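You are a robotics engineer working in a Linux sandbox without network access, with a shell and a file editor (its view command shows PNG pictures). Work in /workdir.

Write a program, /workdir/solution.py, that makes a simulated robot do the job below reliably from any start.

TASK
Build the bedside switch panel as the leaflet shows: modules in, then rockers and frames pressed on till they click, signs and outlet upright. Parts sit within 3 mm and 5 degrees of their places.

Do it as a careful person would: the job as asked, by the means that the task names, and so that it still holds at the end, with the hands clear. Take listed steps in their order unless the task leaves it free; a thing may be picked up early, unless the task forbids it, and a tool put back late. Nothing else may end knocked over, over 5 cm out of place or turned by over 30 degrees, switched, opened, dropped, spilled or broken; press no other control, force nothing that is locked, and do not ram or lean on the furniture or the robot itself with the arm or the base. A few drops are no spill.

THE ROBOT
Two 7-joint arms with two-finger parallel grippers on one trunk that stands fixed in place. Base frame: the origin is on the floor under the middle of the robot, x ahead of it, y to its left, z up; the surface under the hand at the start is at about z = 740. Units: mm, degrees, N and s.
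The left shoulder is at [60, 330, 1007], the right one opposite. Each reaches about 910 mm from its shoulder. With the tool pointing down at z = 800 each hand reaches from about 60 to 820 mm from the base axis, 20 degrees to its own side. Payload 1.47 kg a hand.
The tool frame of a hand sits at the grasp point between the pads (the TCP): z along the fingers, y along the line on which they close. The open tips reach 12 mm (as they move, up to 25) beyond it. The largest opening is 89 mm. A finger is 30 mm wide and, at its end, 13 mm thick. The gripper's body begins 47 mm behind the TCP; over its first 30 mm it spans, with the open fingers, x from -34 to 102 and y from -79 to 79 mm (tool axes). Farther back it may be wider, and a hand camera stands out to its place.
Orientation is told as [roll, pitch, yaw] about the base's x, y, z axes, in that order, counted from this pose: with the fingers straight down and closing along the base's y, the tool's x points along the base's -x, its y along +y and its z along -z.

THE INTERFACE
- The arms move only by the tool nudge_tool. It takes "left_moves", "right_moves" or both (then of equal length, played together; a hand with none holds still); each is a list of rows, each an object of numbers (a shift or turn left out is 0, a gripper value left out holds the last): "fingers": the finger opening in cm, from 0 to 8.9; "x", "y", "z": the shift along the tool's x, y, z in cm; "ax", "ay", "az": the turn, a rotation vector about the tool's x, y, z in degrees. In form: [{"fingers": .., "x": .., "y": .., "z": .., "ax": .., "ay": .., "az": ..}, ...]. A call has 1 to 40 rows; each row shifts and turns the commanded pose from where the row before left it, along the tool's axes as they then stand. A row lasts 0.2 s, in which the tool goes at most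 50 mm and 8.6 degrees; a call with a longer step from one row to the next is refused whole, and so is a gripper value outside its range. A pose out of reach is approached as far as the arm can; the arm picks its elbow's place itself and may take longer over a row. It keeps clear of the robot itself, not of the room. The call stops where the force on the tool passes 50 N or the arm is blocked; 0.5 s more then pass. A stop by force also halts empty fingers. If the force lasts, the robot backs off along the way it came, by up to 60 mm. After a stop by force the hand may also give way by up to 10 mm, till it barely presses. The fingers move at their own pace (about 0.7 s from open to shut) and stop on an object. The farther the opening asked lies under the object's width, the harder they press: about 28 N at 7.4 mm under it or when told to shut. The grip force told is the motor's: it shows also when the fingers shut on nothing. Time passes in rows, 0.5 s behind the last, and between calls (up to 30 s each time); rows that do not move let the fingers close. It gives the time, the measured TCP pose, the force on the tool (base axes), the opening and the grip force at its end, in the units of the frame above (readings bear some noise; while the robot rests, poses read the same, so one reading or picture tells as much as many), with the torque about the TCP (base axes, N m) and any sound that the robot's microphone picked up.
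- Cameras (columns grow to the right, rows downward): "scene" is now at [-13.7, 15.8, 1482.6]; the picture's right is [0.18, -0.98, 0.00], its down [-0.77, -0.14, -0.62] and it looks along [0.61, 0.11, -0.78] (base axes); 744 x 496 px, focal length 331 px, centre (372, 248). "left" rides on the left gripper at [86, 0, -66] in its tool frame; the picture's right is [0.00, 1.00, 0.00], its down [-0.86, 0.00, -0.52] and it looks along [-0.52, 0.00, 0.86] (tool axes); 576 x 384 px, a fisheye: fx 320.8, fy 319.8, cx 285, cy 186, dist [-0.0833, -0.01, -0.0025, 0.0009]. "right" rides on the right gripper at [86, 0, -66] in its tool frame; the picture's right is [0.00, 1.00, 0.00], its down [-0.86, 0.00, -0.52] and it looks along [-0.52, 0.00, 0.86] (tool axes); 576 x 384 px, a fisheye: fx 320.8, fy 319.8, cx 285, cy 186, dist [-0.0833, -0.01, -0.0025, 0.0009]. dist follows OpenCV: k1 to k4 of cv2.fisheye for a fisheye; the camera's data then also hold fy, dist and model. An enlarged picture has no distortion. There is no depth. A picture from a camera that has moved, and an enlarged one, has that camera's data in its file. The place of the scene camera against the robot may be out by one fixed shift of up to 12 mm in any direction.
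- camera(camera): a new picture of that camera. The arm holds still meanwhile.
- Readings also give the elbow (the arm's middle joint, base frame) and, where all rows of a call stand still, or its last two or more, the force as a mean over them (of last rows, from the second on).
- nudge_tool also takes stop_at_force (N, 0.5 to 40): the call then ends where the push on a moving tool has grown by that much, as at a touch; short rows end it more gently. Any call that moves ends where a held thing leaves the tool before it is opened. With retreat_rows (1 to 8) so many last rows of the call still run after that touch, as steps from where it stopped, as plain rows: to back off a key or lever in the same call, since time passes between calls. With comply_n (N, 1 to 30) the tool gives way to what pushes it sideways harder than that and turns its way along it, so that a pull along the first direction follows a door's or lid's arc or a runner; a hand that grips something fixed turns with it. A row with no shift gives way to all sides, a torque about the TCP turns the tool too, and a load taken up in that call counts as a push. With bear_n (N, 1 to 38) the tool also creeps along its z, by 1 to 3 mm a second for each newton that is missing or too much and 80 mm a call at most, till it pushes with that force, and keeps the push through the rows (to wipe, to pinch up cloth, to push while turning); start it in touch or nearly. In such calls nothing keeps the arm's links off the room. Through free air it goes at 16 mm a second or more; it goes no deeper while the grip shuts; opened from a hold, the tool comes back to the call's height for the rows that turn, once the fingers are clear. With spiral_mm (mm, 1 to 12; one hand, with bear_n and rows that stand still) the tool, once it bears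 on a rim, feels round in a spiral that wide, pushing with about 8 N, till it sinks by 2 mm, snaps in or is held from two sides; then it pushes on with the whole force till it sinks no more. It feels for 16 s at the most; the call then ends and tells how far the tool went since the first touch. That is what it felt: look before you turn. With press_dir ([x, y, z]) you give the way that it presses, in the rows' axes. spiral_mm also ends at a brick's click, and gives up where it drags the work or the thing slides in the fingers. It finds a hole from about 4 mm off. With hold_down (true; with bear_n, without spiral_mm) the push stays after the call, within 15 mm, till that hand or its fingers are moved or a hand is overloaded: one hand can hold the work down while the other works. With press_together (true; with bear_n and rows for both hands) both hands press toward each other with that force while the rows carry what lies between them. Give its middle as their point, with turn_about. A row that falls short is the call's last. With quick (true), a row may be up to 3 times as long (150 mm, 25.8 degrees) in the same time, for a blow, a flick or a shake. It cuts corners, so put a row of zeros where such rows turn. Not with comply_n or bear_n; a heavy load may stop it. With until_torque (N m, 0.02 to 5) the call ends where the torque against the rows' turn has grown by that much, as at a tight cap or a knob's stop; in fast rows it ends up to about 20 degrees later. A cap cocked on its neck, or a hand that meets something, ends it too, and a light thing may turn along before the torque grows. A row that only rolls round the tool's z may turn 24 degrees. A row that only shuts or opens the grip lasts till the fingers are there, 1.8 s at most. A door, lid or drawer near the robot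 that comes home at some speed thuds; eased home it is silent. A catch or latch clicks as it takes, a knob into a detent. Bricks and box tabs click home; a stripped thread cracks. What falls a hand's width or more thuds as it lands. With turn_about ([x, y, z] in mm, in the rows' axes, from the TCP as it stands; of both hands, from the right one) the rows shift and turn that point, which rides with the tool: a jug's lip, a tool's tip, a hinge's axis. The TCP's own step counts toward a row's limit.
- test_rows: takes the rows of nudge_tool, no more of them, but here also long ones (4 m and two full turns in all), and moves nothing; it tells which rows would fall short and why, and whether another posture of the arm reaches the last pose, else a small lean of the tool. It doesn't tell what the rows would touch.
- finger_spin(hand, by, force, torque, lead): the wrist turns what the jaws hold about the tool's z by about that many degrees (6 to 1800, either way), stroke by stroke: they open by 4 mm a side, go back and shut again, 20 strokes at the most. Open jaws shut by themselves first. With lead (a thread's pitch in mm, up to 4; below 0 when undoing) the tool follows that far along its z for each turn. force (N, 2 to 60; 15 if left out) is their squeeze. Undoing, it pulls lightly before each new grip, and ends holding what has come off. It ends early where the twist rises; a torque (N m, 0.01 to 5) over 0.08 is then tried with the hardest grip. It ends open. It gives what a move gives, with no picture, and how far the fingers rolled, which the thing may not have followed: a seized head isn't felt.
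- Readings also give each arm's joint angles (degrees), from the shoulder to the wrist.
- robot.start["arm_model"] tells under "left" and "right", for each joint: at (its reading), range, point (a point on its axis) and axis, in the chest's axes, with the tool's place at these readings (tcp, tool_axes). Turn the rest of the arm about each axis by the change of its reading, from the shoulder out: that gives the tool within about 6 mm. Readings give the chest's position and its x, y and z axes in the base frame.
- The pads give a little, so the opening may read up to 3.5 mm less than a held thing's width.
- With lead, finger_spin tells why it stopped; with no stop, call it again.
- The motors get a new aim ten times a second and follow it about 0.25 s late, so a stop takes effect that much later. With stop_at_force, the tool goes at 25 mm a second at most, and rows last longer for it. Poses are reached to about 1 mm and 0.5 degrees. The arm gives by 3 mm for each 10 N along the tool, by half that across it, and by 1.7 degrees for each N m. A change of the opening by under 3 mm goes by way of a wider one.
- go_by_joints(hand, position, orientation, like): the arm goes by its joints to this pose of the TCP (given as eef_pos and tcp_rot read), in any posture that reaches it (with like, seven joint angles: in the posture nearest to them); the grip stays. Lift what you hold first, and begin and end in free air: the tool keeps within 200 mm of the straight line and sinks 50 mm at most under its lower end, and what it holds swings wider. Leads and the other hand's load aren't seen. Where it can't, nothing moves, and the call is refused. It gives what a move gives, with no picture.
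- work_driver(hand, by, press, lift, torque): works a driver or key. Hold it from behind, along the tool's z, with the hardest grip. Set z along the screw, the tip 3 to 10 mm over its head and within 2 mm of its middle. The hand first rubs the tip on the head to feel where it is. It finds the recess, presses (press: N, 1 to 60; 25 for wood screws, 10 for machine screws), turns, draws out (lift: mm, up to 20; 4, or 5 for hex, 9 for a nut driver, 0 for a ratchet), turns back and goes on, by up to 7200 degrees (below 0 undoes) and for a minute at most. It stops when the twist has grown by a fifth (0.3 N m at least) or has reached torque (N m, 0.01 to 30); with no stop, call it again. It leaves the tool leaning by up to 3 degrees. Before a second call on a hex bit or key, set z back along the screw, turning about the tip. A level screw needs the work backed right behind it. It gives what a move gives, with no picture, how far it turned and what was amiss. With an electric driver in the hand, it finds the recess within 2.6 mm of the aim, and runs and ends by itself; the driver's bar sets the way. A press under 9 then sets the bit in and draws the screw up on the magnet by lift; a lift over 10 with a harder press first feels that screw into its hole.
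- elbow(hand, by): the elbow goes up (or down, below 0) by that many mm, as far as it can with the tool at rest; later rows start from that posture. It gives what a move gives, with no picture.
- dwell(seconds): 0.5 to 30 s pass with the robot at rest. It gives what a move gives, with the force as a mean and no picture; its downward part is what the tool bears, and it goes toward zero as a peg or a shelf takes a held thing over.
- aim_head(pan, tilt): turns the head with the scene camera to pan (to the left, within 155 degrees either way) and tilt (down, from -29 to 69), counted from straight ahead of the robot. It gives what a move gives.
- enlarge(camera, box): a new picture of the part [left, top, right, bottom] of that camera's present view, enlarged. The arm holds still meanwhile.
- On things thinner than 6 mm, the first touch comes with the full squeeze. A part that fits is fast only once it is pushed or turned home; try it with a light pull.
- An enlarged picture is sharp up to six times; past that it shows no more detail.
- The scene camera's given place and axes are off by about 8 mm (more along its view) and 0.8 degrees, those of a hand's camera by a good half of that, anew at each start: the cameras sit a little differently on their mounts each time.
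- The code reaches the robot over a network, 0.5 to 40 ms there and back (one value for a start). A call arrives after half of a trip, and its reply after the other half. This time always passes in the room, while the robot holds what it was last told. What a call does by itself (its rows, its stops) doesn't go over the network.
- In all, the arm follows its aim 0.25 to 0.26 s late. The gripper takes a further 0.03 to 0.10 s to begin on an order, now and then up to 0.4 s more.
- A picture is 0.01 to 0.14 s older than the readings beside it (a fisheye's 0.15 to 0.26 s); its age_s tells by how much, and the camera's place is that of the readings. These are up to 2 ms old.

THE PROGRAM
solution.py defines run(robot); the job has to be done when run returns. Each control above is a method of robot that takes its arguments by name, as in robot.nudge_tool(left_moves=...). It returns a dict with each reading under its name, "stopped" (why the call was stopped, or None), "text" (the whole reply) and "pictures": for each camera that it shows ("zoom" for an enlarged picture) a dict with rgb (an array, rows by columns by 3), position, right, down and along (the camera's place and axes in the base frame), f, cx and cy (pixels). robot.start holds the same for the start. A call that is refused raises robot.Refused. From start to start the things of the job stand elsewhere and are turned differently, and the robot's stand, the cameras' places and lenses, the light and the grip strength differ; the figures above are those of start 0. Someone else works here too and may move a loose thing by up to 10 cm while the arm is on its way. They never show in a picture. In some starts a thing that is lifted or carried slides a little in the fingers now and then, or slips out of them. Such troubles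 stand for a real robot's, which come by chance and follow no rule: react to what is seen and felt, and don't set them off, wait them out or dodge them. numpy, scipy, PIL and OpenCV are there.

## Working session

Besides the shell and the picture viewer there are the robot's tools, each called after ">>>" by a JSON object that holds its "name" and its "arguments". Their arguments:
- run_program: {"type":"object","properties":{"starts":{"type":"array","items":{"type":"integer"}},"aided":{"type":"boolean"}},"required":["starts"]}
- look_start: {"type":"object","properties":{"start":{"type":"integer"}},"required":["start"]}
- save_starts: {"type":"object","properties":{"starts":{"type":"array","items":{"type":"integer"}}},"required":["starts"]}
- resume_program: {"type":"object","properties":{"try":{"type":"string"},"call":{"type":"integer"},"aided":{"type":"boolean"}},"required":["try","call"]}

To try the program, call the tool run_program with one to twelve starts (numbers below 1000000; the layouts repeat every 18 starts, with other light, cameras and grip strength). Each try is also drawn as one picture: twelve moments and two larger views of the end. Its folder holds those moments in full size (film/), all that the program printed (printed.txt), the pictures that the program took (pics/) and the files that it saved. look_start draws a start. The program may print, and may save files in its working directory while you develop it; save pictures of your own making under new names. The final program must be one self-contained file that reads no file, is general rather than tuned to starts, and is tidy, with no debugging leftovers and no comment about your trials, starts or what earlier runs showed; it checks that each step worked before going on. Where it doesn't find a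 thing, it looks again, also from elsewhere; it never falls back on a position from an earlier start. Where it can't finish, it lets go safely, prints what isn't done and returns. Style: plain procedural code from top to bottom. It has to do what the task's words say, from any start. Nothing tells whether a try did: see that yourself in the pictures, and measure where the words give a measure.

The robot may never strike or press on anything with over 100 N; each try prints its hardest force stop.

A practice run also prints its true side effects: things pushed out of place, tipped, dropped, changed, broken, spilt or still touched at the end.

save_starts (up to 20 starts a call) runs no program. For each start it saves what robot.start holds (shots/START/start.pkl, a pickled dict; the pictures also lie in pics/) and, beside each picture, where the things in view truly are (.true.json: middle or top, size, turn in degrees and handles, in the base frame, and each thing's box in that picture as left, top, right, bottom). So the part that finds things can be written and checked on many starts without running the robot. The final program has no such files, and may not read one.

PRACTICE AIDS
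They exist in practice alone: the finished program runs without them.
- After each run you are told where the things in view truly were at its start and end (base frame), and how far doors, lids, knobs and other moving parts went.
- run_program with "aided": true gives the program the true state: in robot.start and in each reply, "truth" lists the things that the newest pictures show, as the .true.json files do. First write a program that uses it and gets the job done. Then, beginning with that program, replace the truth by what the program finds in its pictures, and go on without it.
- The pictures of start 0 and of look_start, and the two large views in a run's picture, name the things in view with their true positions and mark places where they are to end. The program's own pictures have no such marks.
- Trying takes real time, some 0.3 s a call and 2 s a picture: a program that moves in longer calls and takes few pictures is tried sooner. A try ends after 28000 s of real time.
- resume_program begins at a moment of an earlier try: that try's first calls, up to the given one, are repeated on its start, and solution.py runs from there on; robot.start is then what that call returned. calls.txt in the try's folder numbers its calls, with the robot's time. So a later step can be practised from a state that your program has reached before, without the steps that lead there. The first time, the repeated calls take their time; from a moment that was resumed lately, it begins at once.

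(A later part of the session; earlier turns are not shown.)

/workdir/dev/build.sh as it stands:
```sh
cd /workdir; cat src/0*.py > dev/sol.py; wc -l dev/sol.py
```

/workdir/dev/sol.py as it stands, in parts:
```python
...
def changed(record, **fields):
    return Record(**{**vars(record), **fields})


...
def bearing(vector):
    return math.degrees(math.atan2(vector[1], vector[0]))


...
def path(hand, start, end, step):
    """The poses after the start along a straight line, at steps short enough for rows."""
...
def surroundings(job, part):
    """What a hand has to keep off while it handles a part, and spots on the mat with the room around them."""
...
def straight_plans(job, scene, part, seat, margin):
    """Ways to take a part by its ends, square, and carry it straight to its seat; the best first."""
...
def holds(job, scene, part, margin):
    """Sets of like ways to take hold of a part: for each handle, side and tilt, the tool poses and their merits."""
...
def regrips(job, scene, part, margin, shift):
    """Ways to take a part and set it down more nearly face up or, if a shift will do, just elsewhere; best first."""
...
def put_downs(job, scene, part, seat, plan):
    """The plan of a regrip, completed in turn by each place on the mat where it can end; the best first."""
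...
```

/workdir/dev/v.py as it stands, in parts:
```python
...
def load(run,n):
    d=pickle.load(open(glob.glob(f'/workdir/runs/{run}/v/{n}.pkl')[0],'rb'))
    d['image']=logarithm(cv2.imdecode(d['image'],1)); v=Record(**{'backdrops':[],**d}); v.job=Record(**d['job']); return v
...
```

```bash
cd /workdir; ls runs/036_start4016 | head -20; ls runs/036_start4016/film; tr ';' '\n' < runs/036_start4016/notes.txt | cut -c1-220 | head -80; wc runs/036_start4016/log.txt; cat dev/wrap.py
```

```text
__pycache__
calls.txt
film
film.png
log.txt
notes.txt
pics
printed.txt
sol_used.py
solution.py
v
00_0s.png
01_43s.png
02_100s.png
03_159s.png
04_250s.png
05_413s.png
06_584s.png
07_738s.png
08_897s.png
09_1120s.png
10_1382s.png
11_1694s.png
refused right [ 280.7 -157.8  865.3] y38 u[ 45  35 -82]
 right hand out of reach, approached as far as the arm can: row 5 (row 5: the arm would mee
 PHANTOM red rocker [-512.  166.    0.]
 PHANTOM narrow module [371. 240.   0.]
 PHANTOM yellow rocker [-447. -168.    0.]
 bear6
 bear6
 take failed wide module
 take failed wide module
 take failed wide module
 take failed wide module
 doubt wide module v 30
 doubt wide module v 31
 bear6
 refused left [522.9 102.5 915.7] y-42 u[ 59 -52 -62]
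 bear6
 doubt narrow module v 53
 doubt narrow module v 54
 doubt narrow module v 55
 gone narrow module v 55
 stock v 56 missing []
 doubt red rocker v 63
 doubt red rocker v 65
 gone red rocker v 65
 stock v 66 missing []
 no plan red rocker [ 433.2 -143.8  749.9] y-81 u[  0   0 100] 4.8s
 make room red rocker
 no plan red rocker [ 433.2 -143.8  749.9] y-81 u[  0   0 100] 4.0s
 take failed red rocker
 no plan red rocker [ 431.4 -144.9  750. ] y-81 u[  0   0 100] 4.6s
 make room red rocker
 no plan red rocker [ 431.4 -144.9  750. ] y-81 u[  0   0 100] 4.6s
 no plan red rocker [ 431.3 -145.   750.1] y-81 u[  0   0 100] 5.4s
 make room red rocker
 no plan red rocker [ 431.3 -145.   750.1] y-81 u[  0   0 100] 5.0s
 no plan red rocker [ 431.1 -145.   750. ] y-81 u[  0   0 100] 5.2s
 make room red rocker
 no plan red rocker [ 431.1 -145.   750. ] y-81 u[  0   0 100] 4.8s
 no plan red rocker [ 431.1 -145.   750. ] y-81 u[  0   0 100] 4.2s
 make room red rocker
 no plan red rocker [ 431.1 -145.   750. ] y-81 u[  0   0 100] 5.5s
 no plan red rocker [ 431.2 -145.2  750. ] y-81 u[  0   0 100] 4.9s
 make room red rocker
 no plan red rocker [ 431.2 -145.2  750. ] y-81 u[  0   0 100] 5.1s
 no plan red rocker [ 431.  -145.3  750. ] y-81 u[  0   0 100] 5.3s
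 make room red rocker
 no plan red rocker [ 431.  -145.3  750. ] y-81 u[  0   0 100] 5.7s
 no plan red rocker [ 431.2 -145.   750.1] y-81 u[  0   0 100] 3.2s
 make room red rocker
 no plan red rocker [ 431.2 -145.   750.1] y-81 u[  0   0 100] 6.0s
 no plan red rocker [ 431.4 -145.3  750. ] y-81 u[  0   0 100] 5.4s
 make room red rocker
 no plan red rocker [ 431.4 -145.3  750. ] y-81 u[  0   0 100] 4.8s
 no plan red rocker [ 431.2 -145.2  750. ] y-81 u[  0   0 100] 6.2s
 make room red rocker
 no plan red rocker [ 431.2 -145.2  750. ] y-81 u[  0   0 100] 8.5s
 no plan red rocker [ 431.3 -145.1  750.1] y-81 u[  0   0 100] 5.9s
 make room red rocker
 no plan red rocker [ 431.3 -145.1  750.1] y-81 u[  0   0 100] 4.8s
 no plan red rocker [ 431.2 -145.   750. ] y-81 u[  0   0 100] 6.9s
 make room red rocker
 no plan red rocker [ 431.2 -145.   750. ] y-81 u[  0   0 100] 5.5s
 no plan red rocker [ 430.9 -145.2  750.1] y-81 u[  0   0 100] 6.3s
 make room red rocker
 no plan red rocker [ 430.9 -145.2  750.1] y-81 u[  0   0 100] 6.5s
 no plan red rocker [ 431.  -145.1  750. ] y-81 u[  0   0 100] 5.8s
 make room red rocker
 no plan red rocker [ 431.  -145.1  750. ] y-81 u[  0   0 100] 7.1s
 no plan red rocker [ 431.1 -145.2  750. ] y-81 u[  0   0 100] 8.7s
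 make room red rocker
 no plan red rocker [ 431.1 -145.2  750. ] y-81 u[  0   0 100] 7.1s
 no plan red rocker [ 430.9 -145.2  750.1] y-81 u[  0   0 100] 6.4s
 make room red rocker
 no plan red rocker [ 430.9 -145.2  750.1] y-81 u[  0   0 100] 5.7s
 no plan red rocker [ 431.2 -145.1  750. ] y-81 u[  0   0 100] 5.6s
 make room red rocker
 no plan red rocker [ 431.2 -145.1  750. ] y-81 u[  0   0 100] 5.7s
 no plan red rocker [ 431.2 -145.2  750. ] y-81 u[  0   0 100] 7.2s
 make room red rocker
  649 10434 53739 runs/036_start4016/log.txt
"""dev wrapper: logs what sol does"""
import sys,pickle,time,traceback,importlib.util,shutil,os
import numpy as np, cv2
cv2.setNumThreads(1)
np.set_printoptions(suppress=True,precision=1,linewidth=200)
def instrument(sol):
    S=sol; Z=S.Z; st=S.Record(held=None,job=None,n=0,calls=0,view=None,t0=time.time(),notes=[],cpu=time.process_time())
    log=open('log.txt','w',buffering=1); os.makedirs('v',exist_ok=True)
    def say(*a): print(f"{st.job.readings['time_s'] if st.job else 0:6.1f} c{st.calls}",*a,file=log)
    def note(*a): say('NOTE',*a); st.notes.append(' '.join(map(str,a)))
    def show(at): return 'None' if at is None else f"{at[:3,3].round(1)} y{S.bearing(at[:3,0]):.0f} u{(at[:3,2]*100).round().astype(int)}"
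    def rel(at): return f"{at[:3,3].round(1)} r{S.turn_vector(at).round(1)}"
    def wrap(name,after=None,before=None):
        f=getattr(S,name)
        def g(*a,**k):
            b=before(*a,**k) if before else None
            t=time.process_time(); r=f(*a,**k); st.dt=time.process_time()-t; st.b=b
            if after: after(r,*a,**k)
            return r
        setattr(S,name,g)
    def a_call(r,job,control,**k):
        st.job=job; st.calls+=1
        if job.readings['time_s']>3000 or len(st.notes)>200 or time.time()-st.t0>5200: raise SystemExit
        ex=[l for l in r['text'].split('\n') if not l.startswith(('left_','right_','chest','time_s','head pan')) and 'joints allow' not in l and l.strip()] if control not in('enlarge','camera') else []
        ex=[e.replace('the force on the tool changed by as much as was asked','TOUCH').split('; the commanded')[0] for e in ex]
        if ex:
            h=job.hand or 'left'; say('   ',control,ex,'F',job.readings[h+'_contact_force'],'op',job.readings[h+'_opening'])
            if any('limit' in e or 'reach' in e or 'blocked' in e or 'left the' in e or 'thud' in e or 'pop' in e for e in ex): note(ex[-1][:90])
    wrap('call',a_call)
    def snapshot(job): return {k:v for k,v in vars(job).items() if k not in('robot','readings')}
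    def keep(view,job,**kw):
        st.n+=1; st.view=st.n
        im=np.nan_to_num(np.exp(view.image)-20).round().clip(0,255).astype(np.uint8)
        pickle.dump(dict(vars(view),image=cv2.imencode('.png',im)[1],job=snapshot(job),truth=job.readings.get('truth'),**kw),open(f'v/{st.n}.pkl','wb'))
    wrap('hand_view',lambda v,job,hand,spot,*a: keep(v,job,hand=hand,spot=spot,tool=S.tool(job,hand),by=sys._getframe(2).f_code.co_name))
    wrap('head_view',lambda v,job: (keep(v,job,by='head'),say('head view',st.n)))
    def a_locate(r,job,kinds,view,spot,reach,guesses=(),fallen=False):
        r=r[0]
        say('  locate v',st.view,kinds[0],len(kinds),'reach',reach,'->',getattr(r,'kind',''),show(getattr(r,'at',None)),f'q{r.quality:.2f} a{r.agreement:.2f} {st.dt:.1f}s')
        pickle.dump((st.view,kinds,spot,reach,list(guesses),fallen,view.screens,view.white,r),open('v/locate.pkl','ab'))
    wrap('locate',a_locate)
    def a_stock(r,job,view,fallen):
        say('stock',len(job.loose),'missing',S.missing_kinds(job),f'{st.dt:.0f}s')
        if fallen or S.missing_kinds(job): note('stock v',st.view,'missing',S.missing_kinds(job))
    wrap('take_stock',a_stock)
    def a_plan(p,job,part,seat,*a):
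        if p is None: note('no plan',part.kind,show(part.at),f'{st.dt:.1f}s'); return
        b=lambda at:f"roll{S.posture(p.hand,at)[1]:.0f} tilt{np.degrees(np.arcsin(at[2,0])):.0f}"
        say(' plan',part.kind,p.hand,f'w{p.width:.0f}/{p.opening:.0f}','slim'*bool(p.slim),b(p.grip),'->',b(p.end),'SEAT' if p.rest is None else show(p.rest),f'{st.dt:.1f}s')
    wrap('choose_plan',a_plan)
    wrap('examine',lambda r,job,part,*a: say(' examine',r,part.kind,show(part.at),'moved',(part.at-st.b[1])[:3,3].round(1)) or (not r and note('gone',part.kind,'v',st.view)) or (part.kind!=st.b[0] and note('kind',st.b[0],'is',part.kind)),lambda job,part,*a:(part.kind,part.at))
    wrap('inspect',lambda r,job,view,part: S.beyond_doubt(r[0]) or note('doubt',part.kind,'v',st.view))
    wrap('triangulate',lambda r,job,part,views,leads: note('stereo',len(views),'v',st.view,show(r.at),f'q{r.quality:.2f} a{r.agreement:.2f} {st.dt:.1f}s'))
    wrap('go_by_joints',lambda r,job,hand,target,*a: r is None and note('refused',hand,show(target)))
    wrap('travel',lambda r,job,hand,target,*a: r or note('travel failed',hand,show(target)))
    wrap('take',lambda r,job,part,plan: say(' take',r is not None,'off',(S.tool(job,plan.hand)-plan.grip)[:3,3].round(1),'op',S.opening_of(job,plan.hand)) or (r is None and note('take failed',part.kind)))
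    wrap('put_down',lambda r,job,part,seat,plan: say(' put down',part.kind,show(part.at)))
    wrap('lower',lambda r,job,hand,target,*a: say('   lower left',round(r,1),'xy',(S.tool(job,hand)-target)[:2,3].round(1)))
    def a_held(r,view,thing,guess):
        pickle.dump((st.view,[k for k,s in S.SHAPES.items() if s is thing][0],guess,view.screens,r),open('v/held.pkl','ab'))
        st.held=r; say('  held v',st.view,'None' if r is None else rel(S.inverse(guess)@r),f'q{getattr(view,"note",0):.2f}','in tool',None if r is None else (S.inverse(S.tool(st.job,st.job.hand))@r)[:3,3].round(1))
        if r is None or not S.alike(r,guess,5,8): note('held v',st.view,'None' if r is None else rel(S.inverse(guess)@r))
    wrap('sight_held',a_held)
    def a_seat(r,job,view,seat):
        say('  seat','None' if r is None else rel(S.inverse(st.b)@r),f'a{getattr(job,"note",0):.2f}','' if r is None or st.held is None else 'MISS '+rel(S.inverse(r)@st.held)); st.held=None
        if r is None: note('seat not seen v',st.view)
    wrap('sight_seat',a_seat,lambda job,view,seat: job.panel@seat.at)
    wrap('line_up',lambda r,job,hand,part,*a: r is None and note('line_up refused',part.kind))
    wrap('bear',lambda r,job,hand,force,**k: note('spiral' if k else f'bear{force}'))
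    wrap('press_home',lambda r,job,hand,part,seat,plan,place: say('  press',r,rel(S.inverse(place)@S.tool(job,hand)@plan.held)) or (not r and note('press failed',part.kind)))
    wrap('sits_well',lambda r,job,seat: say('  sits',r,rel(job.miss),f'a{job.note:.2f}') or (not r and note('not sitting',seat.kind,'v',st.view)))
    wrap('press_on',lambda r,job,seat: note('press_on',seat.kind,job.snaps-st.b),lambda job,seat: job.snaps)
    wrap('found_seated',lambda r,job,seat: note('found seated',r))
    wrap('mark_dropped',None,lambda job,part,plan: note('DROP',part.kind,show(S.tool(job,plan.hand))))
    wrap('make_room',None,lambda job,part: note('make room',part.kind))
    wrap('fill',lambda r,job,seat: say('== END',seat.kind,S.is_done(job,seat),f'real {time.time()-st.t0:.0f} cpu {time.process_time()-st.cpu:.0f}'),lambda job,seat: say('== FILL',seat.kind,seat.at[0,3].round(1)))
    wrap('get_bearings',lambda r,job: say('bearings',r,show(job.panel),'mat',rel(S.inverse(job.panel)@job.mat) if r else '',{h:rel(job.mount[h]) for h in job.mount},{h:(job.bias[h]@job.panel-job.panel)[:3,3].round(1) for h in job.bias}))
    P,P2=map(float,open('/workdir/dev/drop.txt').read().split()); rng=np.random.default_rng(); own=S.travel
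    def dropping(job,hand,target,load=S.NOTHING):
        if len(load) and sys._getframe(1).f_code.co_name=='put_in' and rng.random()<P:
            w=S.opening_of(job,hand); first,*way=S.route(job,hand,job.aim[hand],target,S.CARRY_HEIGHT+max(S.overhang(job.aim[hand],load),S.overhang(target,load)))
            S.glide(job,hand,first,step=25)
            ps=S.between(hand,first,way[-1],20); d=S.length((way[-1]-first)[:3,3])/20
            k=int(np.clip(20-rng.uniform(15,110)/d,2,19)); S.swing(job,hand,ps[k])
            if S.holding(job,hand,w):
                S.glide(job,hand,ps[min(20,k+max(1,int(45/d)))],step=rng.uniform(8,30),opening=w+6); S.set_fingers(job,hand,max(w-9,2)); note('INJECT')
            return False
        return own(job,hand,target,load)
    S.travel=dropping
    NP=int(open('/workdir/dev/phantoms.txt').read()); own3=S.get_bearings
    def haunted(job):
        r=own3(job)
        if r and NP:
            groups=[[p for p in job.loose if w in p.kind] for w in ('rocker','module','rocker','')]
            for g in groups[:NP]:
                p=g[rng.integers(len(g))]; th=S.SHAPES[p.kind]
                for _ in range(999):
                    q=np.array([rng.uniform(-545,430),rng.uniform(-195,320),0])
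                    if abs(q[0])<360 and abs(q[1])<135: continue
                    w=S.moved(job.mat,q); ax=S.turn(Z*rng.uniform(0,360))@S.turn(S.Y*(0 if p.kind=='frame' else rng.choice([0,90,90,180 if 'rocker' in p.kind else 0])))
                    at=S.pose(w-ax@th.middle,ax); at=S.shifted(at,Z*(S.ground(job,w)-S.lowest(th,at)))
                    l=S.moved(S.inverse(S.levelled(job.leaflet,0)),w)
                    if (abs(l[0])>250 or l[1]<-30) and min(S.length(S.middle_of(o)-w) for o in job.loose)>70 and not S.inside(job.panel,S.PANEL_BODY,w,25): break
                p.at,p.sure=at,False; note('PHANTOM',p.kind,q.round())
        return r
    S.get_bearings=haunted
    own2=S.line_up
    def slipping(job,hand,part,seat,plan):
        if rng.random()>=P2: return own2(job,hand,part,seat,plan)
        low=rng.random()<.6
        if low and own2(job,hand,part,seat,plan) is None: return None
        if not low: S.glide(job,hand,S.shifted(job.aim[hand],Z*-rng.uniform(0,25)))
        S.set_fingers(job,hand,plan.width+4); S.rise(job,hand,12); S.set_fingers(job,hand,plan.width-7.5); note('INJECT','low' if low else 'high',part.kind)
    S.line_up=slipping
    return st,say
def run(robot):
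    shutil.copy('/workdir/dev/sol.py','sol_used.py')
    spec=importlib.util.spec_from_file_location('sol','sol_used.py'); sol=importlib.util.module_from_spec(spec); spec.loader.exec_module(sol)
    st,say=instrument(sol)
    try: sol.run(robot)
    except SystemExit: say('ABORT'); print('ABORT')
    except Exception: say(traceback.format_exc()); print('CRASH',traceback.format_exc()[-500:])
    open('notes.txt','w').write('; '.join(st.notes)+'\n')
    print(f'real {time.time()-st.t0:.0f} cpu {time.process_time()-st.cpu:.0f};','; '.join(st.notes)[:60])
```

```bash
cd /workdir; grep -n "FILL\|END" runs/036_start4016/log.txt; awk '/FILL red/{f=1} f' runs/036_start4016/log.txt | cut -c1-190 | head -90
```

```text
29:  66.0 c51 == FILL wide module -148.7
51: 115.7 c82 == END wide module True real 279 cpu 28
52: 115.7 c82 == FILL wide module -118.3
72: 153.3 c112 == END wide module True real 356 cpu 34
73: 153.3 c112 == FILL wide module -59.7
94: 192.6 c146 == END wide module True real 443 cpu 40
95: 192.6 c146 == FILL wide module -29.3
181: 407.5 c263 == END wide module True real 940 cpu 120
182: 407.5 c263 == FILL outlet 133.5
202: 446.2 c292 == END outlet True real 1025 cpu 128
203: 446.2 c292 == FILL narrow module 44.5
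224: 479.5 c321 == END narrow module True real 1084 cpu 132
225: 479.5 c321 == FILL narrow module 24.2
258: 552.9 c378 == END narrow module True real 1228 cpu 139
259: 552.9 c378 == FILL narrow module 64.8
308: 696.4 c461 == END narrow module True real 1562 cpu 195
309: 696.4 c461 == FILL red rocker -148.7
461:1194.2 c649 == END red rocker False real 2875 cpu 486
462:1194.2 c649 == FILL blue rocker -59.7
479:1231.7 c677 == END blue rocker True real 2956 cpu 495
480:1231.7 c677 == FILL orange rocker -29.3
497:1265.9 c703 == END orange rocker True real 3026 cpu 501
498:1265.9 c703 == FILL red rocker -148.7
649:1688.2 c882 == END red rocker False real 3777 cpu 709
 696.4 c461 == FILL red rocker -148.7
 696.4 c461  plan red rocker left w50/60 slim roll16 tilt-28 -> roll0 tilt56 [527.1 203.9 764.8] y75 u[ 97 -26   0] 1.3s
 709.5 c470   locate v 63 red rocker 1 reach 14 -> red rocker [592.3 438.9 752.6] y32 u[-19   2 -98] q0.13 a0.25 1.7s
 709.5 c470   locate v 63 red rocker 6 reach 14 -> red rocker [597.5 453.6 752.9] y-173 u[-25  -9 -96] q0.26 a0.38 14.8s
 709.5 c470   locate v 63 red rocker 1 reach 80 -> red rocker [594.4 477.6 752.9] y8 u[-27   2 -96] q0.32 a0.35 9.8s
 709.5 c470 NOTE doubt red rocker v 63
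 738.8 c473   locate v 64 red rocker 1 reach 14 -> red rocker [588.1 457.7 751.4] y99 u[  9 -11 -99] q0.13 a0.24 1.4s
 738.8 c473   locate v 64 red rocker 6 reach 14 -> red rocker [598.2 475.3 759.3] y-165 u[ 48 -15 -87] q0.32 a0.42 20.8s
 738.8 c473   locate v 64 red rocker 1 reach 80 -> red rocker [505.7 360.8 751.9] y-89 u[ -5 -73  68] q0.66 a0.93 9.4s
 774.1 c476   locate v 65 frame 1 reach 10 -> frame [485.2 305.3 749.4] y176 u[  0   0 100] q0.85 a0.98 1.7s
 774.1 c476   locate v 65 yellow rocker 1 reach 10 -> yellow rocker [561. 297. 750.] y-16 u[  0   0 100] q0.82 a1.00 1.2s
 774.1 c476   locate v 65 red rocker 1 reach 14 -> red rocker [507.8 349.1 759.9] y39 u[-22  97 -10] q0.31 a0.38 1.6s
 774.1 c476   locate v 65 red rocker 6 reach 14 -> purple rocker [501.8 367.8 753.2] y102 u[  9 -90 -43] q0.50 a0.61 23.2s
 774.1 c476   locate v 65 red rocker 1 reach 80 -> red rocker [489.2 364.8 768.2] y-21 u[  9 -89 -44] q0.54 a0.75 9.5s
 774.1 c476 NOTE doubt red rocker v 65
 774.1 c476  examine False red rocker [489.2 364.8 768.2] y-21 u[  9 -89 -44] moved [-89.5 -85.2  20.2]
 774.1 c476 NOTE gone red rocker v 65
 807.8 c488 head view 66
 807.8 c488   locate v 66 red rocker 1 reach 20 -> red rocker [ 433.4 -144.5  750.3] y-81 u[  1   0 100] q0.64 a0.82 2.6s
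 807.8 c488 stock 11 missing [] 3s
 807.8 c488 NOTE stock v 66 missing []
 807.8 c488  plan red rocker right w50/60 slim roll-105 tilt0 -> roll0 tilt0 [387.2 203.6 750. ] y58 u[  0   0 100] 4.4s
 825.5 c493   locate v 67 red rocker 6 reach 14 -> red rocker [ 433.2 -143.8  749.9] y-81 u[  0   0 100] q0.84 a1.00 5.0s
 825.5 c493  examine True red rocker [ 433.2 -143.8  749.9] y-81 u[  0   0 100] moved [-0.2  0.7 -0.4]
 825.5 c493 NOTE no plan red rocker [ 433.2 -143.8  749.9] y-81 u[  0   0 100] 4.8s
 825.5 c493 NOTE make room red rocker
 825.5 c493  plan blue rocker right w50/60  roll-127 tilt0 -> roll-0 tilt-0 [ 530.8 -277.6  750. ] y-174 u[  0   0 100] 1.4s
 839.0 c496   locate v 68 blue rocker 6 reach 14 -> blue rocker [ 523.2 -161.2  750. ] y73 u[  0   0 100] q0.74 a1.00 4.1s
 839.0 c496  examine True blue rocker [ 523.2 -161.2  750. ] y73 u[  0   0 100] moved [-0.4 -0.6  0. ]
 839.0 c496  plan blue rocker right w50/60  roll-127 tilt0 -> roll-0 tilt-0 [ 530.8 -277.6  750. ] y-174 u[  0   0 100] 0.8s
 848.9 c499    lower left 0.2 xy [ 0.5 -0.2]
 850.0 c500  take True off [ 0.1 -0.5 -0.1] op 50.0
 857.3 c503    lower left -0.2 xy [-0.2 -0.2]
 858.9 c504     nudge_tool ['stopped in row 5 (right hand): TOUCH'] F [0.8, -0.4, 0.1] op 50.0
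 858.9 c504    lower left 6.1 xy [-0.2  0.1]
 861.0 c506  put down blue rocker [ 530.8 -277.6  750. ] y-174 u[  0   0 100]
 861.0 c506 NOTE no plan red rocker [ 433.2 -143.8  749.9] y-81 u[  0   0 100] 4.0s
 869.5 c511   locate v 69 red rocker 6 reach 14 -> red rocker [ 433.6 -144.8  750. ] y-81 u[  0   0 100] q0.82 a0.96 4.0s
 869.5 c511  examine True red rocker [ 433.6 -144.8  750. ] y-81 u[  0   0 100] moved [ 0.4 -1.1  0.1]
 869.5 c511  plan red rocker right w50/60 slim roll75 tilt0 -> roll0 tilt0 [425.5 202.  750. ] y-124 u[  0   0 100] 3.7s
 881.1 c515   locate v 70 red rocker 6 reach 14 -> red rocker [ 433.8 -144.6  750. ] y-81 u[  0   0 100] q0.66 a0.92 3.9s
 881.1 c515  examine True red rocker [ 433.8 -144.6  750. ] y-81 u[  0   0 100] moved [ 0.2  0.2 -0. ]
 881.1 c515  plan red rocker right w50/60 slim roll75 tilt0 -> roll0 tilt0 [425.5 202.  750. ] y-124 u[  0   0 100] 3.8s
 893.1 c518    lower left -0.7 xy [-0.4  0.7]
 894.8 c519    lower left 0.1 xy [0.3 0.6]
 898.6 c523  take False off [ 0.4 -0.5 37.5] op 59.7
 898.6 c523 NOTE take failed red rocker
 898.6 c523  plan red rocker right w50/60 slim roll75 tilt0 -> roll0 tilt0 [425.5 202.  750. ] y-124 u[  0   0 100] 4.3s
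 906.8 c528   locate v 71 red rocker 6 reach 14 -> red rocker [ 431.4 -144.9  750. ] y-81 u[  0   0 100] q0.69 a0.90 5.9s
 906.8 c528  examine True red rocker [ 431.4 -144.9  750. ] y-81 u[  0   0 100] moved [-2.3 -0.3  0. ]
 906.8 c528 NOTE no plan red rocker [ 431.4 -144.9  750. ] y-81 u[  0   0 100] 4.6s
 906.8 c528 NOTE make room red rocker
 906.8 c528  plan purple rocker right w20/30  roll125 tilt0 -> roll0 tilt0 [ 446.8 -277.3  750. ] y-82 u[  0   0 100] 1.3s
 921.4 c531   locate v 72 purple rocker 6 reach 14 -> purple rocker [ 446.2 -284.4  750. ] y41 u[  0   0 100] q0.87 a0.97 4.8s
 921.4 c531  examine True purple rocker [ 446.2 -284.4  750. ] y41 u[  0   0 100] moved [-0.5 -0.6  0.1]
 921.4 c531  plan purple rocker right w20/30  roll125 tilt0 -> roll-0 tilt-0 [ 446.8 -277.3  750. ] y-82 u[  0   0 100] 1.1s
 931.5 c534    lower left 0.2 xy [-0.8  0.5]
 932.5 c535  take True off [-0.7  0.4  0.3] op 19.7
 940.0 c538    lower left 0.8 xy [-0.3  0.2]
 941.5 c539     nudge_tool ['stopped in row 5 (right hand): TOUCH'] F [-0.7, 0.2, -0.1] op 19.7
 941.5 c539    lower left 6.3 xy [-0.2  0.2]
 943.6 c541  put down purple rocker [ 446.8 -277.3  750. ] y-82 u[  0   0 100]
 943.6 c541 NOTE no plan red rocker [ 431.4 -144.9  750. ] y-81 u[  0   0 100] 4.6s
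 952.6 c546   locate v 73 red rocker 6 reach 14 -> red rocker [ 431.3 -145.   750.1] y-81 u[  0   0 100] q0.83 a0.94 5.2s
 952.6 c546  examine True red rocker [ 431.3 -145.   750.1] y-81 u[  0   0 100] moved [-0.1 -0.1  0. ]
 952.6 c546 NOTE no plan red rocker [ 431.3 -145.   750.1] y-81 u[  0   0 100] 5.4s
 952.6 c546 NOTE make room red rocker
 952.6 c546  plan purple rocker right w20/30  roll0 tilt0 -> roll-0 tilt0 [ 446.8 -277.3  750. ] y-82 u[  0   0 100] 1.2s
 966.8 c549   locate v 74 purple rocker 6 reach 14 -> purple rocker [ 445.4 -277.3  749.9] y-83 u[  0   0 100] q0.73 a1.00 5.0s
 966.8 c549  examine True purple rocker [ 445.4 -277.3  749.9] y-83 u[  0   0 100] moved [-1.4  0.  -0.1]
 966.8 c549  plan purple rocker right w20/30  roll-0 tilt0 -> roll-0 tilt-0 [ 446.8 -277.3  750. ] y-82 u[  0   0 100] 1.2s
 977.2 c552    lower left -1.0 xy [-0.3  0.9]
 978.2 c553  take True off [-0.2  0.9 -0.9] op 19.6
 983.0 c556    lower left 0.3 xy [0.4 0.2]
 984.7 c557     nudge_tool ['stopped in row 6 (right hand): TOUCH'] F [0.3, 0.3, 0.1] op 19.6
 984.7 c557    lower left 4.9 xy [-0.6  0.2]
 986.8 c559  put down purple rocker [ 446.8 -277.3  750. ] y-82 u[  0   0 100]
 986.8 c559 NOTE no plan red rocker [ 431.3 -145.   750.1] y-81 u[  0   0 100] 5.0s
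 996.2 c564   locate v 75 red rocker 6 reach 14 -> red rocker [ 431.1 -145.   750. ] y-81 u[  0   0 100] q0.86 a0.96 4.9s
 996.2 c564  examine True red rocker [ 431.1 -145.   750. ] y-81 u[  0   0 100] moved [-0.2  0.  -0. ]
 996.2 c564 NOTE no plan red rocker [ 431.1 -145.   750. ] y-81 u[  0   0 100] 5.2s
 996.2 c564 NOTE make room red rocker
 996.2 c564  plan purple rocker right w20/30  roll0 tilt0 -> roll-0 tilt0 [ 446.8 -277.3  750. ] y-82 u[  0   0 100] 1.1s
1010.7 c567   locate v 76 purple rocker 6 reach 14 -> purple rocker [ 446.4 -277.3  750. ] y-82 u[  0   0 100] q0.75 a0.97 4.8s
1010.7 c567  examine True purple rocker [ 446.4 -277.3  750. ] y-82 u[  0   0 100] moved [-0.4 -0.  -0. ]
1010.7 c567  plan purple rocker right w20/30  roll-0 tilt0 -> roll-0 tilt-0 [ 446.8 -277.3  750. ] y-82 u[  0   0 100] 0.9s
1020.9 c570    lower left -0.2 xy [-0.  -0.9]
1021.8 c571  take True off [-0.1  0.3 -0.1] op 19.9
1026.8 c574    lower left -1.0 xy [-0.2 -0.1]
1028.4 c575     nudge_tool ['stopped in row 5 (right hand): TOUCH'] F [0.6, 0.0, -0.1] op 19.7
```

View /workdir/runs/036_start4016/film.png

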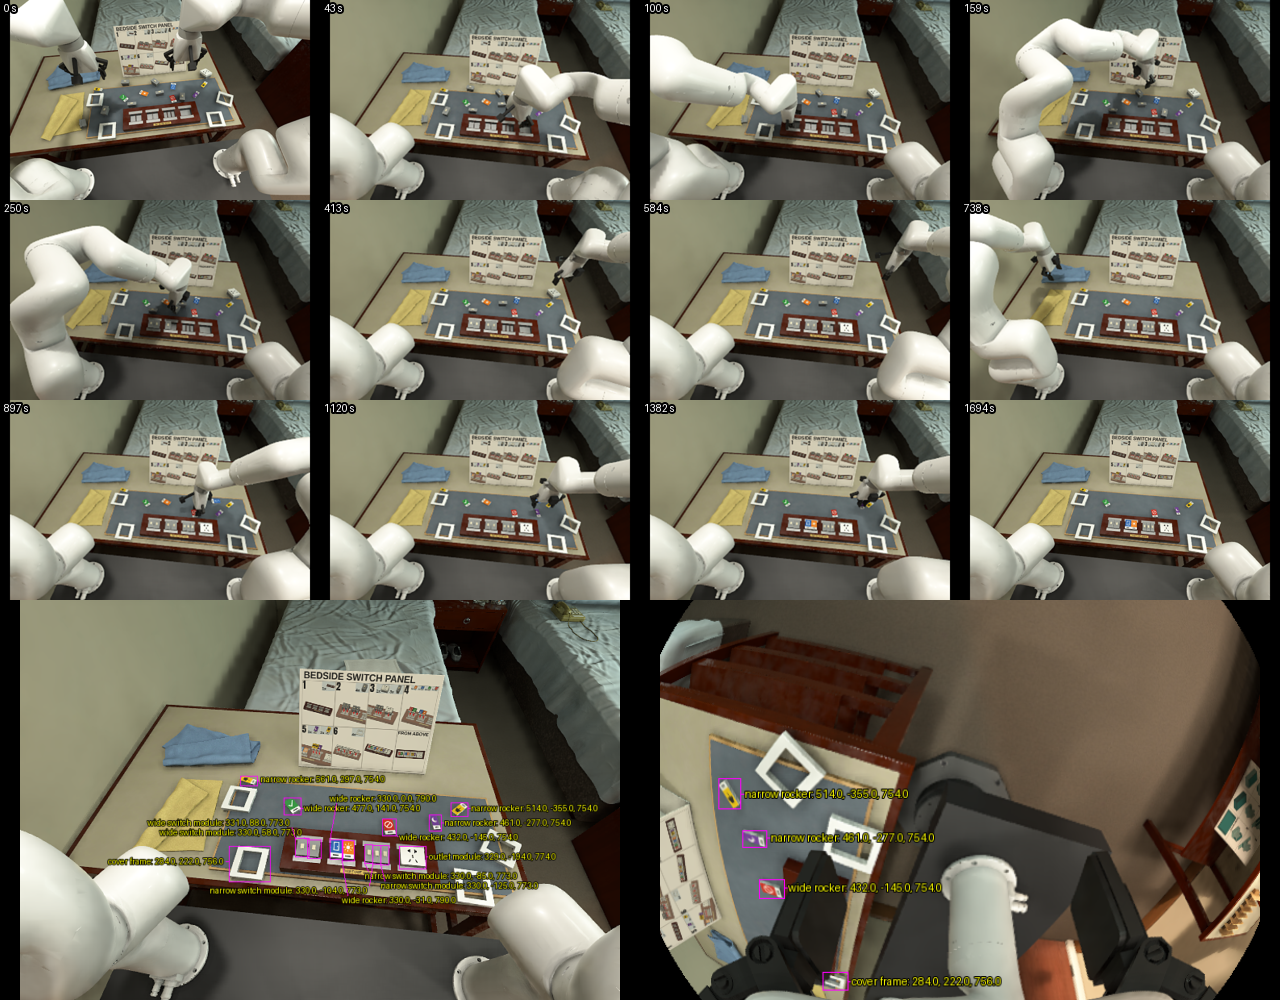

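```bash
cd /workdir; cat > dev/t56.py <<'EOF'
import sys,pickle,numpy as np,time
sys.path.insert(0,'/workdir/dev'); import sol as S
np.set_printoptions(suppress=True,precision=1,linewidth=200)
run,n,kind=sys.argv[1],sys.argv[2],sys.argv[3]
d=pickle.load(open(f'/workdir/runs/{run}/v/{n}.pkl','rb')); job=S.Record(**d['job'])
def show(at): return 'None' if at is None else f"{at[:3,3].round(1)} y{S.bearing(at[:3,0]):.0f} u{(at[:3,2]*100).round().astype(int)}"
print('panel',show(job.panel),'mat',show(job.mat))
for p in job.loose: print(p.kind,show(p.at),p.sure,p.fallen,len(p.failures))
print('blocked',[show(a) for a,_ in job.blocked]); print('oor',{h:[show(a) for a in l] for h,l in job.out_of_reach.items()})
part=[p for p in job.loose if p.kind==kind][0]
seat=[s for st in S.LEAFLET_STEPS for s in st if s.kind==kind][0]
scene=S.surroundings(job,part)
print('spots',len(scene.spots))
for m in (2.5,.5,-1.5):
    hs=list(S.holds(job,scene,part,m)); print(m,'holds',[(h.width,len(h.poses),round(h.merits.max(),1)) for h in hs])
    rs=S.regrips(job,scene,part,m,True); print(' regrips',len(rs),[(r.hand,r.width,round(r.merit,1),r.tilt) for r in rs[:12]])
    print(' straight',len(S.straight_plans(job,scene,part,seat,m)))
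    for r in rs[:4]:
        pd=list(S.itertools.islice(S.put_downs(job,scene,part,seat,r),3))
        print('  pd',r.hand,r.width,[ (show(p.rest),len(S.straight_plans(job,scene,S.changed(part,at=p.rest),seat,2.5))) for p in pd])
EOF
sh dev/build.sh; python3 dev/t56.py 036_start4016 67 "red rocker"
```

```text
2036 dev/sol.py
panel [330.  -60.2 778. ] y-90 u[  0   0 100] mat [411.5 -61.2 750. ] y-90 u[  0   0 100]
frame [ 390.9 -441.3  750.4] y59 u[  0   1 100] False False 0
frame [284.6 221.2 750.9] y-2 u[  1   2 100] False False 0
frame [485.2 305.3 749.4] y176 u[  0   0 100] True False 0
frame [ 274.3 -345.3  750.2] y176 u[  0   0 100] False False 0
orange rocker [495.   21.8 750. ] y151 u[  0   0 100] True False 0
yellow rocker [561. 297. 750.] y-16 u[  0   0 100] True False 0
yellow rocker [247.2 390.  749.8] y-118 u[-47 -88   0] False False 0
green rocker [477.5 140.4 749.9] y-49 u[  0   0 100] True False 0
blue rocker [ 523.6 -160.7  750. ] y73 u[  0   0 100] True False 0
purple rocker [ 446.7 -283.8  749.9] y41 u[  0   0 100] True False 0
red rocker [ 433.4 -144.5  750.3] y-81 u[  1   0 100] False False 0
blocked ['[ 447.3 -121.3  750. ] y41 u[  0   0 100]', '[507.5 -73.4 750. ] y48 u[  0   0 100]']
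oor {'left': [], 'right': []}
spots 61
2.5 holds []
 regrips 0 []
 straight 0
0.5 holds []
 regrips 0 []
 straight 0
-1.5 holds [(np.float64(50.0), 1, np.float64(0.1)), (np.float64(50.0), 1, np.float64(0.1))]
 regrips 12 [('right', np.float64(50.0), np.float64(12.6), 0.07212279073572257), ('right', np.float64(50.0), np.float64(11.9), 21.990668363928243), ('right', np.float64(50.0), np.float64(11.8), -0.07212279073572257), ('right', np.float64(50.0), np.float64(11.4), -21.8464227824568), ('left', np.float64(50.0), np.float64(11.4), 0.07212279073572257), ('right', np.float64(50.0), np.float64(11.1), 21.8464227824568), ('right', np.float64(50.0), np.float64(11.0), 40.25612300825535), ('left', np.float64(50.0), np.float64(10.6), 21.990668363928243), ('right', np.float64(50.0), np.float64(10.6), -21.990668363928243), ('left', np.float64(50.0), np.float64(10.2), -21.8464227824568), ('right', np.float64(50.0), np.float64(10.0), 40.1118774267839), ('left', np.float64(50.0), np.float64(9.7), 40.25612300825535)]
 straight 0
  pd right 50.0 [('[387.2 203.6 750. ] y58 u[  0   0 100]', 4), ('[ 506.6 -240.1  750. ] y11 u[  0   0 100]', 2), ('[387.5 203.9 750. ] y43 u[  0   0 100]', 4)]
  pd right 50.0 [('[388.5 206.9 750. ] y61 u[  0   0 100]', 4), ('[ 509.9 -238.9  750. ] y14 u[  0   0 100]', 2), ('[424.7 206.7 750. ] y58 u[  0   0 100]', 4)]
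  pd right 50.0 [('[ 507.2 -242.8  750. ] y-169 u[  0   0 100]', 2), ('[425.5 202.  750. ] y-124 u[  0   0 100]', 4), ('[ 507.5 -242.7  750. ] y-154 u[  0   0 100]', 2)]
  pd right 50.0 [('[ 503.2 -240.2  750. ] y9 u[  0   0 100]', 2), ('[ 503.6 -239.3  750. ] y-6 u[  0   0 100]', 2), ('[ 503.  -241.3  750. ] y24 u[  0   0 100]', 2)]
```

```bash
cd /workdir; sed -n 95,181p runs/036_start4016/log.txt | cut -c1-170
```

```text
 192.6 c146 == FILL wide module -29.3
 192.6 c146  plan wide module left w29/39  roll41 tilt0 -> roll-0 tilt-0 [ 447.3 -121.3  750. ] y41 u[  0   0 100] 1.1s
 198.5 c150   locate v 25 purple rocker 1 reach 10 -> purple rocker [ 446.7 -283.8  749.9] y41 u[  0   0 100] q0.72 a1.00 1.0s
 198.5 c150   locate v 25 wide module 2 reach 14 -> wide module [ 430.2 -196.3  750.1] y77 u[  0   0 100] q0.75 a1.00 1.7s
 198.5 c150  examine True wide module [ 430.2 -196.3  750.1] y77 u[  0   0 100] moved [ 1.   0.7 -0.2]
 198.5 c150  plan wide module left w29/39  roll42 tilt0 -> roll0 tilt0 [ 447.3 -121.3  750. ] y41 u[  0   0 100] 0.9s
 205.8 c153    lower left 0.2 xy [-0.3  0.6]
 206.7 c154  take True off [-0.4  0.6  0.3] op 29.5
 212.7 c157    lower left 2.2 xy [-0.3 -0.5]
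 217.6 c160     nudge_tool ['stopped in row 10 (left hand): TOUCH'] F [0.2, 0.7, 1.7] op 29.5
 217.6 c160    lower left 23.6 xy [ 0.7 -0. ]
 223.2 c163    lower left 0.7 xy [-0.7 -0.3]
 225.0 c164     nudge_tool ['stopped in row 6 (left hand): TOUCH'] F [-0.7, 0.1, 0.8] op 29.5
 225.0 c164    lower left 5.9 xy [ 1.1 -0.3]
 227.1 c166  put down wide module [435.6 -37.2 750. ] y61 u[  0   0 100]
 227.1 c166  plan wide module left w48/56  roll105 tilt-0 -> roll-37 tilt0 SEAT 0.2s
 232.8 c171   locate v 26 orange rocker 1 reach 10 -> orange rocker [495.   21.8 750. ] y151 u[  0   0 100] q0.88 a1.00 1.1s
 232.8 c171   locate v 26 wide module 2 reach 14 -> wide module [436.4 -37.  750.2] y61 u[  0   0 100] q0.79 a0.89 2.1s
 232.8 c171  examine True wide module [436.4 -37.  750.2] y61 u[  0   0 100] moved [0.7 0.1 0.2]
 232.8 c171  plan wide module left w48/60  roll104 tilt0 -> roll-37 tilt0 SEAT 0.2s
 239.3 c174    lower left 3.0 xy [ 1.7 -1.2]
 243.5 c178  take False off [ 0.1 -0.6 46.1] op 60.2
 243.5 c178 NOTE take failed wide module
 243.5 c178  plan wide module left w48/60  roll104 tilt0 -> roll-37 tilt0 SEAT 0.2s
 246.8 c182   locate v 27 wide module 2 reach 14 -> wide module [441.3 -40.  750.2] y61 u[  0   0 100] q0.84 a0.93 1.7s
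 246.8 c182  examine True wide module [441.3 -40.  750.2] y61 u[  0   0 100] moved [ 5.  -3.   0.1]
 246.8 c182  plan wide module left w48/60  roll104 tilt0 -> roll-37 tilt0 SEAT 0.2s
 252.2 c185     nudge_tool ['stopped in row 4 (left hand): TOUCH'] F [0.1, 0.9, -0.2] op 60.9
 252.2 c185    lower left 6.7 xy [ 0.5 -0.6]
 253.3 c186  take False off [-0.8 -1.  46.3] op 60.9
 253.3 c186 NOTE take failed wide module
 253.3 c186  plan wide module left w48/60  roll-75 tilt-0 -> roll-37 tilt0 SEAT 0.2s
 260.1 c190   locate v 28 wide module 2 reach 14 -> wide module [441.5 -40.2 750.1] y60 u[  0   0 100] q0.83 a0.95 1.8s
 260.1 c190  examine True wide module [441.5 -40.2 750.1] y60 u[  0   0 100] moved [ 0.1 -0.2 -0.1]
 260.1 c190  plan wide module left w48/60  roll-75 tilt0 -> roll-37 tilt0 SEAT 0.2s
 265.6 c193     nudge_tool ['stopped in row 4 (left hand): TOUCH'] F [0.3, 0.6, 0.3] op 60.9
 265.6 c193    lower left 5.7 xy [ 0.7 -1. ]
 266.8 c194  take False off [-0.9  0.2 46.4] op 60.9
 266.8 c194 NOTE take failed wide module
 266.8 c194  plan wide module left w48/60  roll-75 tilt0 -> roll-37 tilt0 SEAT 0.2s
 269.9 c198   locate v 29 wide module 2 reach 14 -> wide module [441.3 -40.2 750.1] y60 u[  0   0 100] q0.85 a0.96 1.8s
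 269.9 c198  examine True wide module [441.3 -40.2 750.1] y60 u[  0   0 100] moved [-0.1  0.1 -0. ]
 269.9 c198  plan wide module left w48/60  roll-75 tilt0 -> roll-37 tilt0 SEAT 0.3s
 275.1 c201    lower left 3.1 xy [ 0.9 -0. ]
 279.3 c205  take False off [-0.8 -0.  45.5] op 60.0
 279.3 c205 NOTE take failed wide module
 279.3 c205  plan wide module right w48/60  roll23 tilt-0 -> roll42 tilt0 SEAT 0.3s
 293.2 c215   locate v 30 wide module 2 reach 14 -> wide module [445.3 -43.  750.3] y61 u[  0   0 100] q0.74 a0.82 2.2s
 293.2 c215   locate v 30 wide module 2 reach 14 -> wide module [445.3 -43.  750.3] y61 u[  0   0 100] q0.74 a0.82 6.0s
 293.2 c215   locate v 30 wide module 1 reach 80 -> wide module [445.3 -43.  750.3] y61 u[  0   0 100] q0.74 a0.82 8.7s
 293.2 c215   locate v 30 wide module 1 reach 80 -> wide module [445.5 -43.1 750.4] y61 u[ -1   1 100] q0.59 a0.68 8.8s
 293.2 c215 NOTE doubt wide module v 30
 321.9 c218   locate v 31 wide module 2 reach 14 -> wide module [446.6 -43.6 750.1] y60 u[  0   0 100] q0.60 a0.78 2.6s
 321.9 c218   locate v 31 wide module 2 reach 14 -> wide module [446.6 -43.6 750.1] y60 u[  0   0 100] q0.60 a0.78 6.5s
 321.9 c218   locate v 31 wide module 1 reach 80 -> wide module [446.6 -43.6 750.1] y60 u[  0   0 100] q0.60 a0.78 9.5s
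 321.9 c218   locate v 31 wide module 1 reach 80 -> wide module [446.6 -43.5 750.1] y61 u[  0   0 100] q0.65 a0.77 9.1s
 321.9 c218 NOTE doubt wide module v 31
 321.9 c218  examine True wide module [446.6 -43.5 750.1] y61 u[  0   0 100] moved [ 5.2 -3.4 -0. ]
 321.9 c218  plan wide module right w29/39  roll114 tilt0 -> roll0 tilt0 [435.6 -37.3 750. ] y-52 u[  0   0 100] 0.8s
 353.3 c221   locate v 32 wide module 2 reach 14 -> wide module [445.6 -43.  750.1] y60 u[  0   0 100] q0.72 a0.84 2.4s
 353.3 c221  examine True wide module [445.6 -43.  750.1] y60 u[  0   0 100] moved [-0.9  0.6 -0. ]
 353.3 c221  plan wide module right w29/39  roll114 tilt0 -> roll0 tilt0 [435.6 -37.3 750. ] y-52 u[  0   0 100] 1.0s
 360.3 c224    lower left -0.5 xy [-0.7 -0.1]
 361.2 c225  take True off [-0.2 -0.1 -0.4] op 29.6
 368.5 c228    lower left 0.3 xy [-0.2 -0.4]
 370.1 c229     nudge_tool ['stopped in row 6 (right hand): TOUCH'] F [0.6, -0.4, 0.0] op 29.6
 370.1 c229    lower left 5.7 xy [ 0.3 -0.3]
 372.2 c231  put down wide module [435.6 -37.3 750. ] y-52 u[  0   0 100]
 372.2 c231  plan wide module right w48/60  roll91 tilt0 -> roll42 tilt0 SEAT 0.1s
 377.8 c236   locate v 33 wide module 2 reach 14 -> wide module [436.1 -37.2 750.2] y-52 u[  0   0 100] q0.68 a0.90 2.1s
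 377.8 c236  examine True wide module [436.1 -37.2 750.2] y-52 u[  0   0 100] moved [0.5 0.1 0.2]
 377.8 c236  plan wide module right w48/60  roll91 tilt0 -> roll42 tilt0 SEAT 0.2s
 383.7 c239    lower left 0.2 xy [ 0.4 -0.3]
 385.2 c240  take True off [ 0.3 -0.3  0.3] op 49.0
 389.0 c244   held v 34 [-0.1 -0.2  0. ] r[ 0.   0.1 -0.3] q0.64 in tool [ 5.  -0.7 46.9]
 389.0 c244   seat [-0.3  0.2  0. ] r[0.  0.  0.1] a0.92 MISS [ 1.  -0.6 60.7] r[ 0.   0.1 -0.5]
 391.8 c246    lower left 0.1 xy [0.5 0.1]
 395.2 c251   held v 35 [ 0.1  0.3 -0.1] r[-0.2  0.2 -0.3] q0.70 in tool [ 4.8 -0.4 47. ]
 395.2 c251   seat [ 0. -0.  0.] r[ 0.   0.  -0.1] a0.91 MISS [ 0.2  0.5 24.4] r[-0.1  0.4 -0.2]
 399.8 c257   held v 36 [-0.2 -0.3 -0.1] r[-0.4  0.2  0.4] q0.55 in tool [ 5.1 -0.7 47. ]
 399.8 c257   seat [-0.  -0.2  0. ] r[0. 0. 0.] a0.93 MISS [-0.6 -0.4 24.2] r[-0.4  0.1  0.2]
 403.4 c258     nudge_tool ['stopped in row 11 (right hand): TOUCH'] F [0.3, 0.9, -0.1] op 49.0
 403.4 c258    lower left 3.4 xy [ 0.4 -0.1]
 403.4 c258   press True [-0.3  0.2  0.6] r[-0.4  0.1  0.2]
 407.5 c263   seat [0.3 0.1 0. ] r[ 0.   0.  -0.2] a0.94 
 407.5 c263   sits True [-0.3  0.3  1. ] r[-0.1 -0.5  0.6] a0.94
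 407.5 c263 == END wide module True real 940 cpu 120
```

```bash
cd /workdir; grep -n "FILL\|END" runs/036_start4013/log.txt | head -20; grep -n "seat " runs/036_start4013/log.txt | awk '{print $0}' | cut -c1-150 | awk -F'[][]' '{split($2,a," "); if (a[1]*a[1]+a[2]*a[2]>4) print}'; echo; grep -n "seat " runs/036_start4007/log.txt | cut -c1-150 | awk -F'[][]' '{split($2,a," "); if (a[1]*a[1]+a[2]*a[2]>4) print}'
```

```text
56: 189.9 c72 == FILL wide module -148.7
147: 412.2 c187 == END wide module False real 1013 cpu 223
148: 412.2 c187 == FILL wide module -59.7
167: 447.9 c220 == END wide module True real 1077 cpu 228
168: 447.9 c220 == FILL wide module -29.3
187: 486.2 c252 == END wide module True real 1153 cpu 234
188: 486.2 c252 == FILL wide module -148.7
223: 558.4 c306 == END wide module True real 1305 cpu 250
224: 558.4 c306 == FILL wide module -118.3
366:1057.5 c456 == END wide module True real 2767 cpu 607
367:1057.5 c456 == FILL outlet 133.5
399:1138.2 c500 == END outlet True real 2921 cpu 645
400:1138.2 c500 == FILL narrow module 44.5
417:1169.8 c527 == END narrow module True real 2983 cpu 650
418:1169.8 c527 == FILL narrow module 24.2
438:1209.4 c555 == END narrow module True real 3069 cpu 654
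439:1209.4 c555 == FILL narrow module 64.8
455:1239.7 c580 == END narrow module True real 3134 cpu 658
456:1239.7 c580 == FILL red rocker -148.7
483:1325.8 c636 == END red rocker True real 3279 cpu 676
156: 430.1 c201   seat [ 0.2 -4.5  0. ] r[0. 0. 1.] a0.83 MISS [ 0.   5.  57.3] r[ 0.4  1.  -0.6]
364:1057.5 c456   seat [-2.2  0.9  0. ] r[ 0.   0.  -0.3] a0.95 

648:1506.2 c988   seat [-1. -4.  0.] r[ 0.   0.  -0.3] a0.96 MISS [ 1.6  3.4 44.4] r[-0.2  0.   0.1]
```

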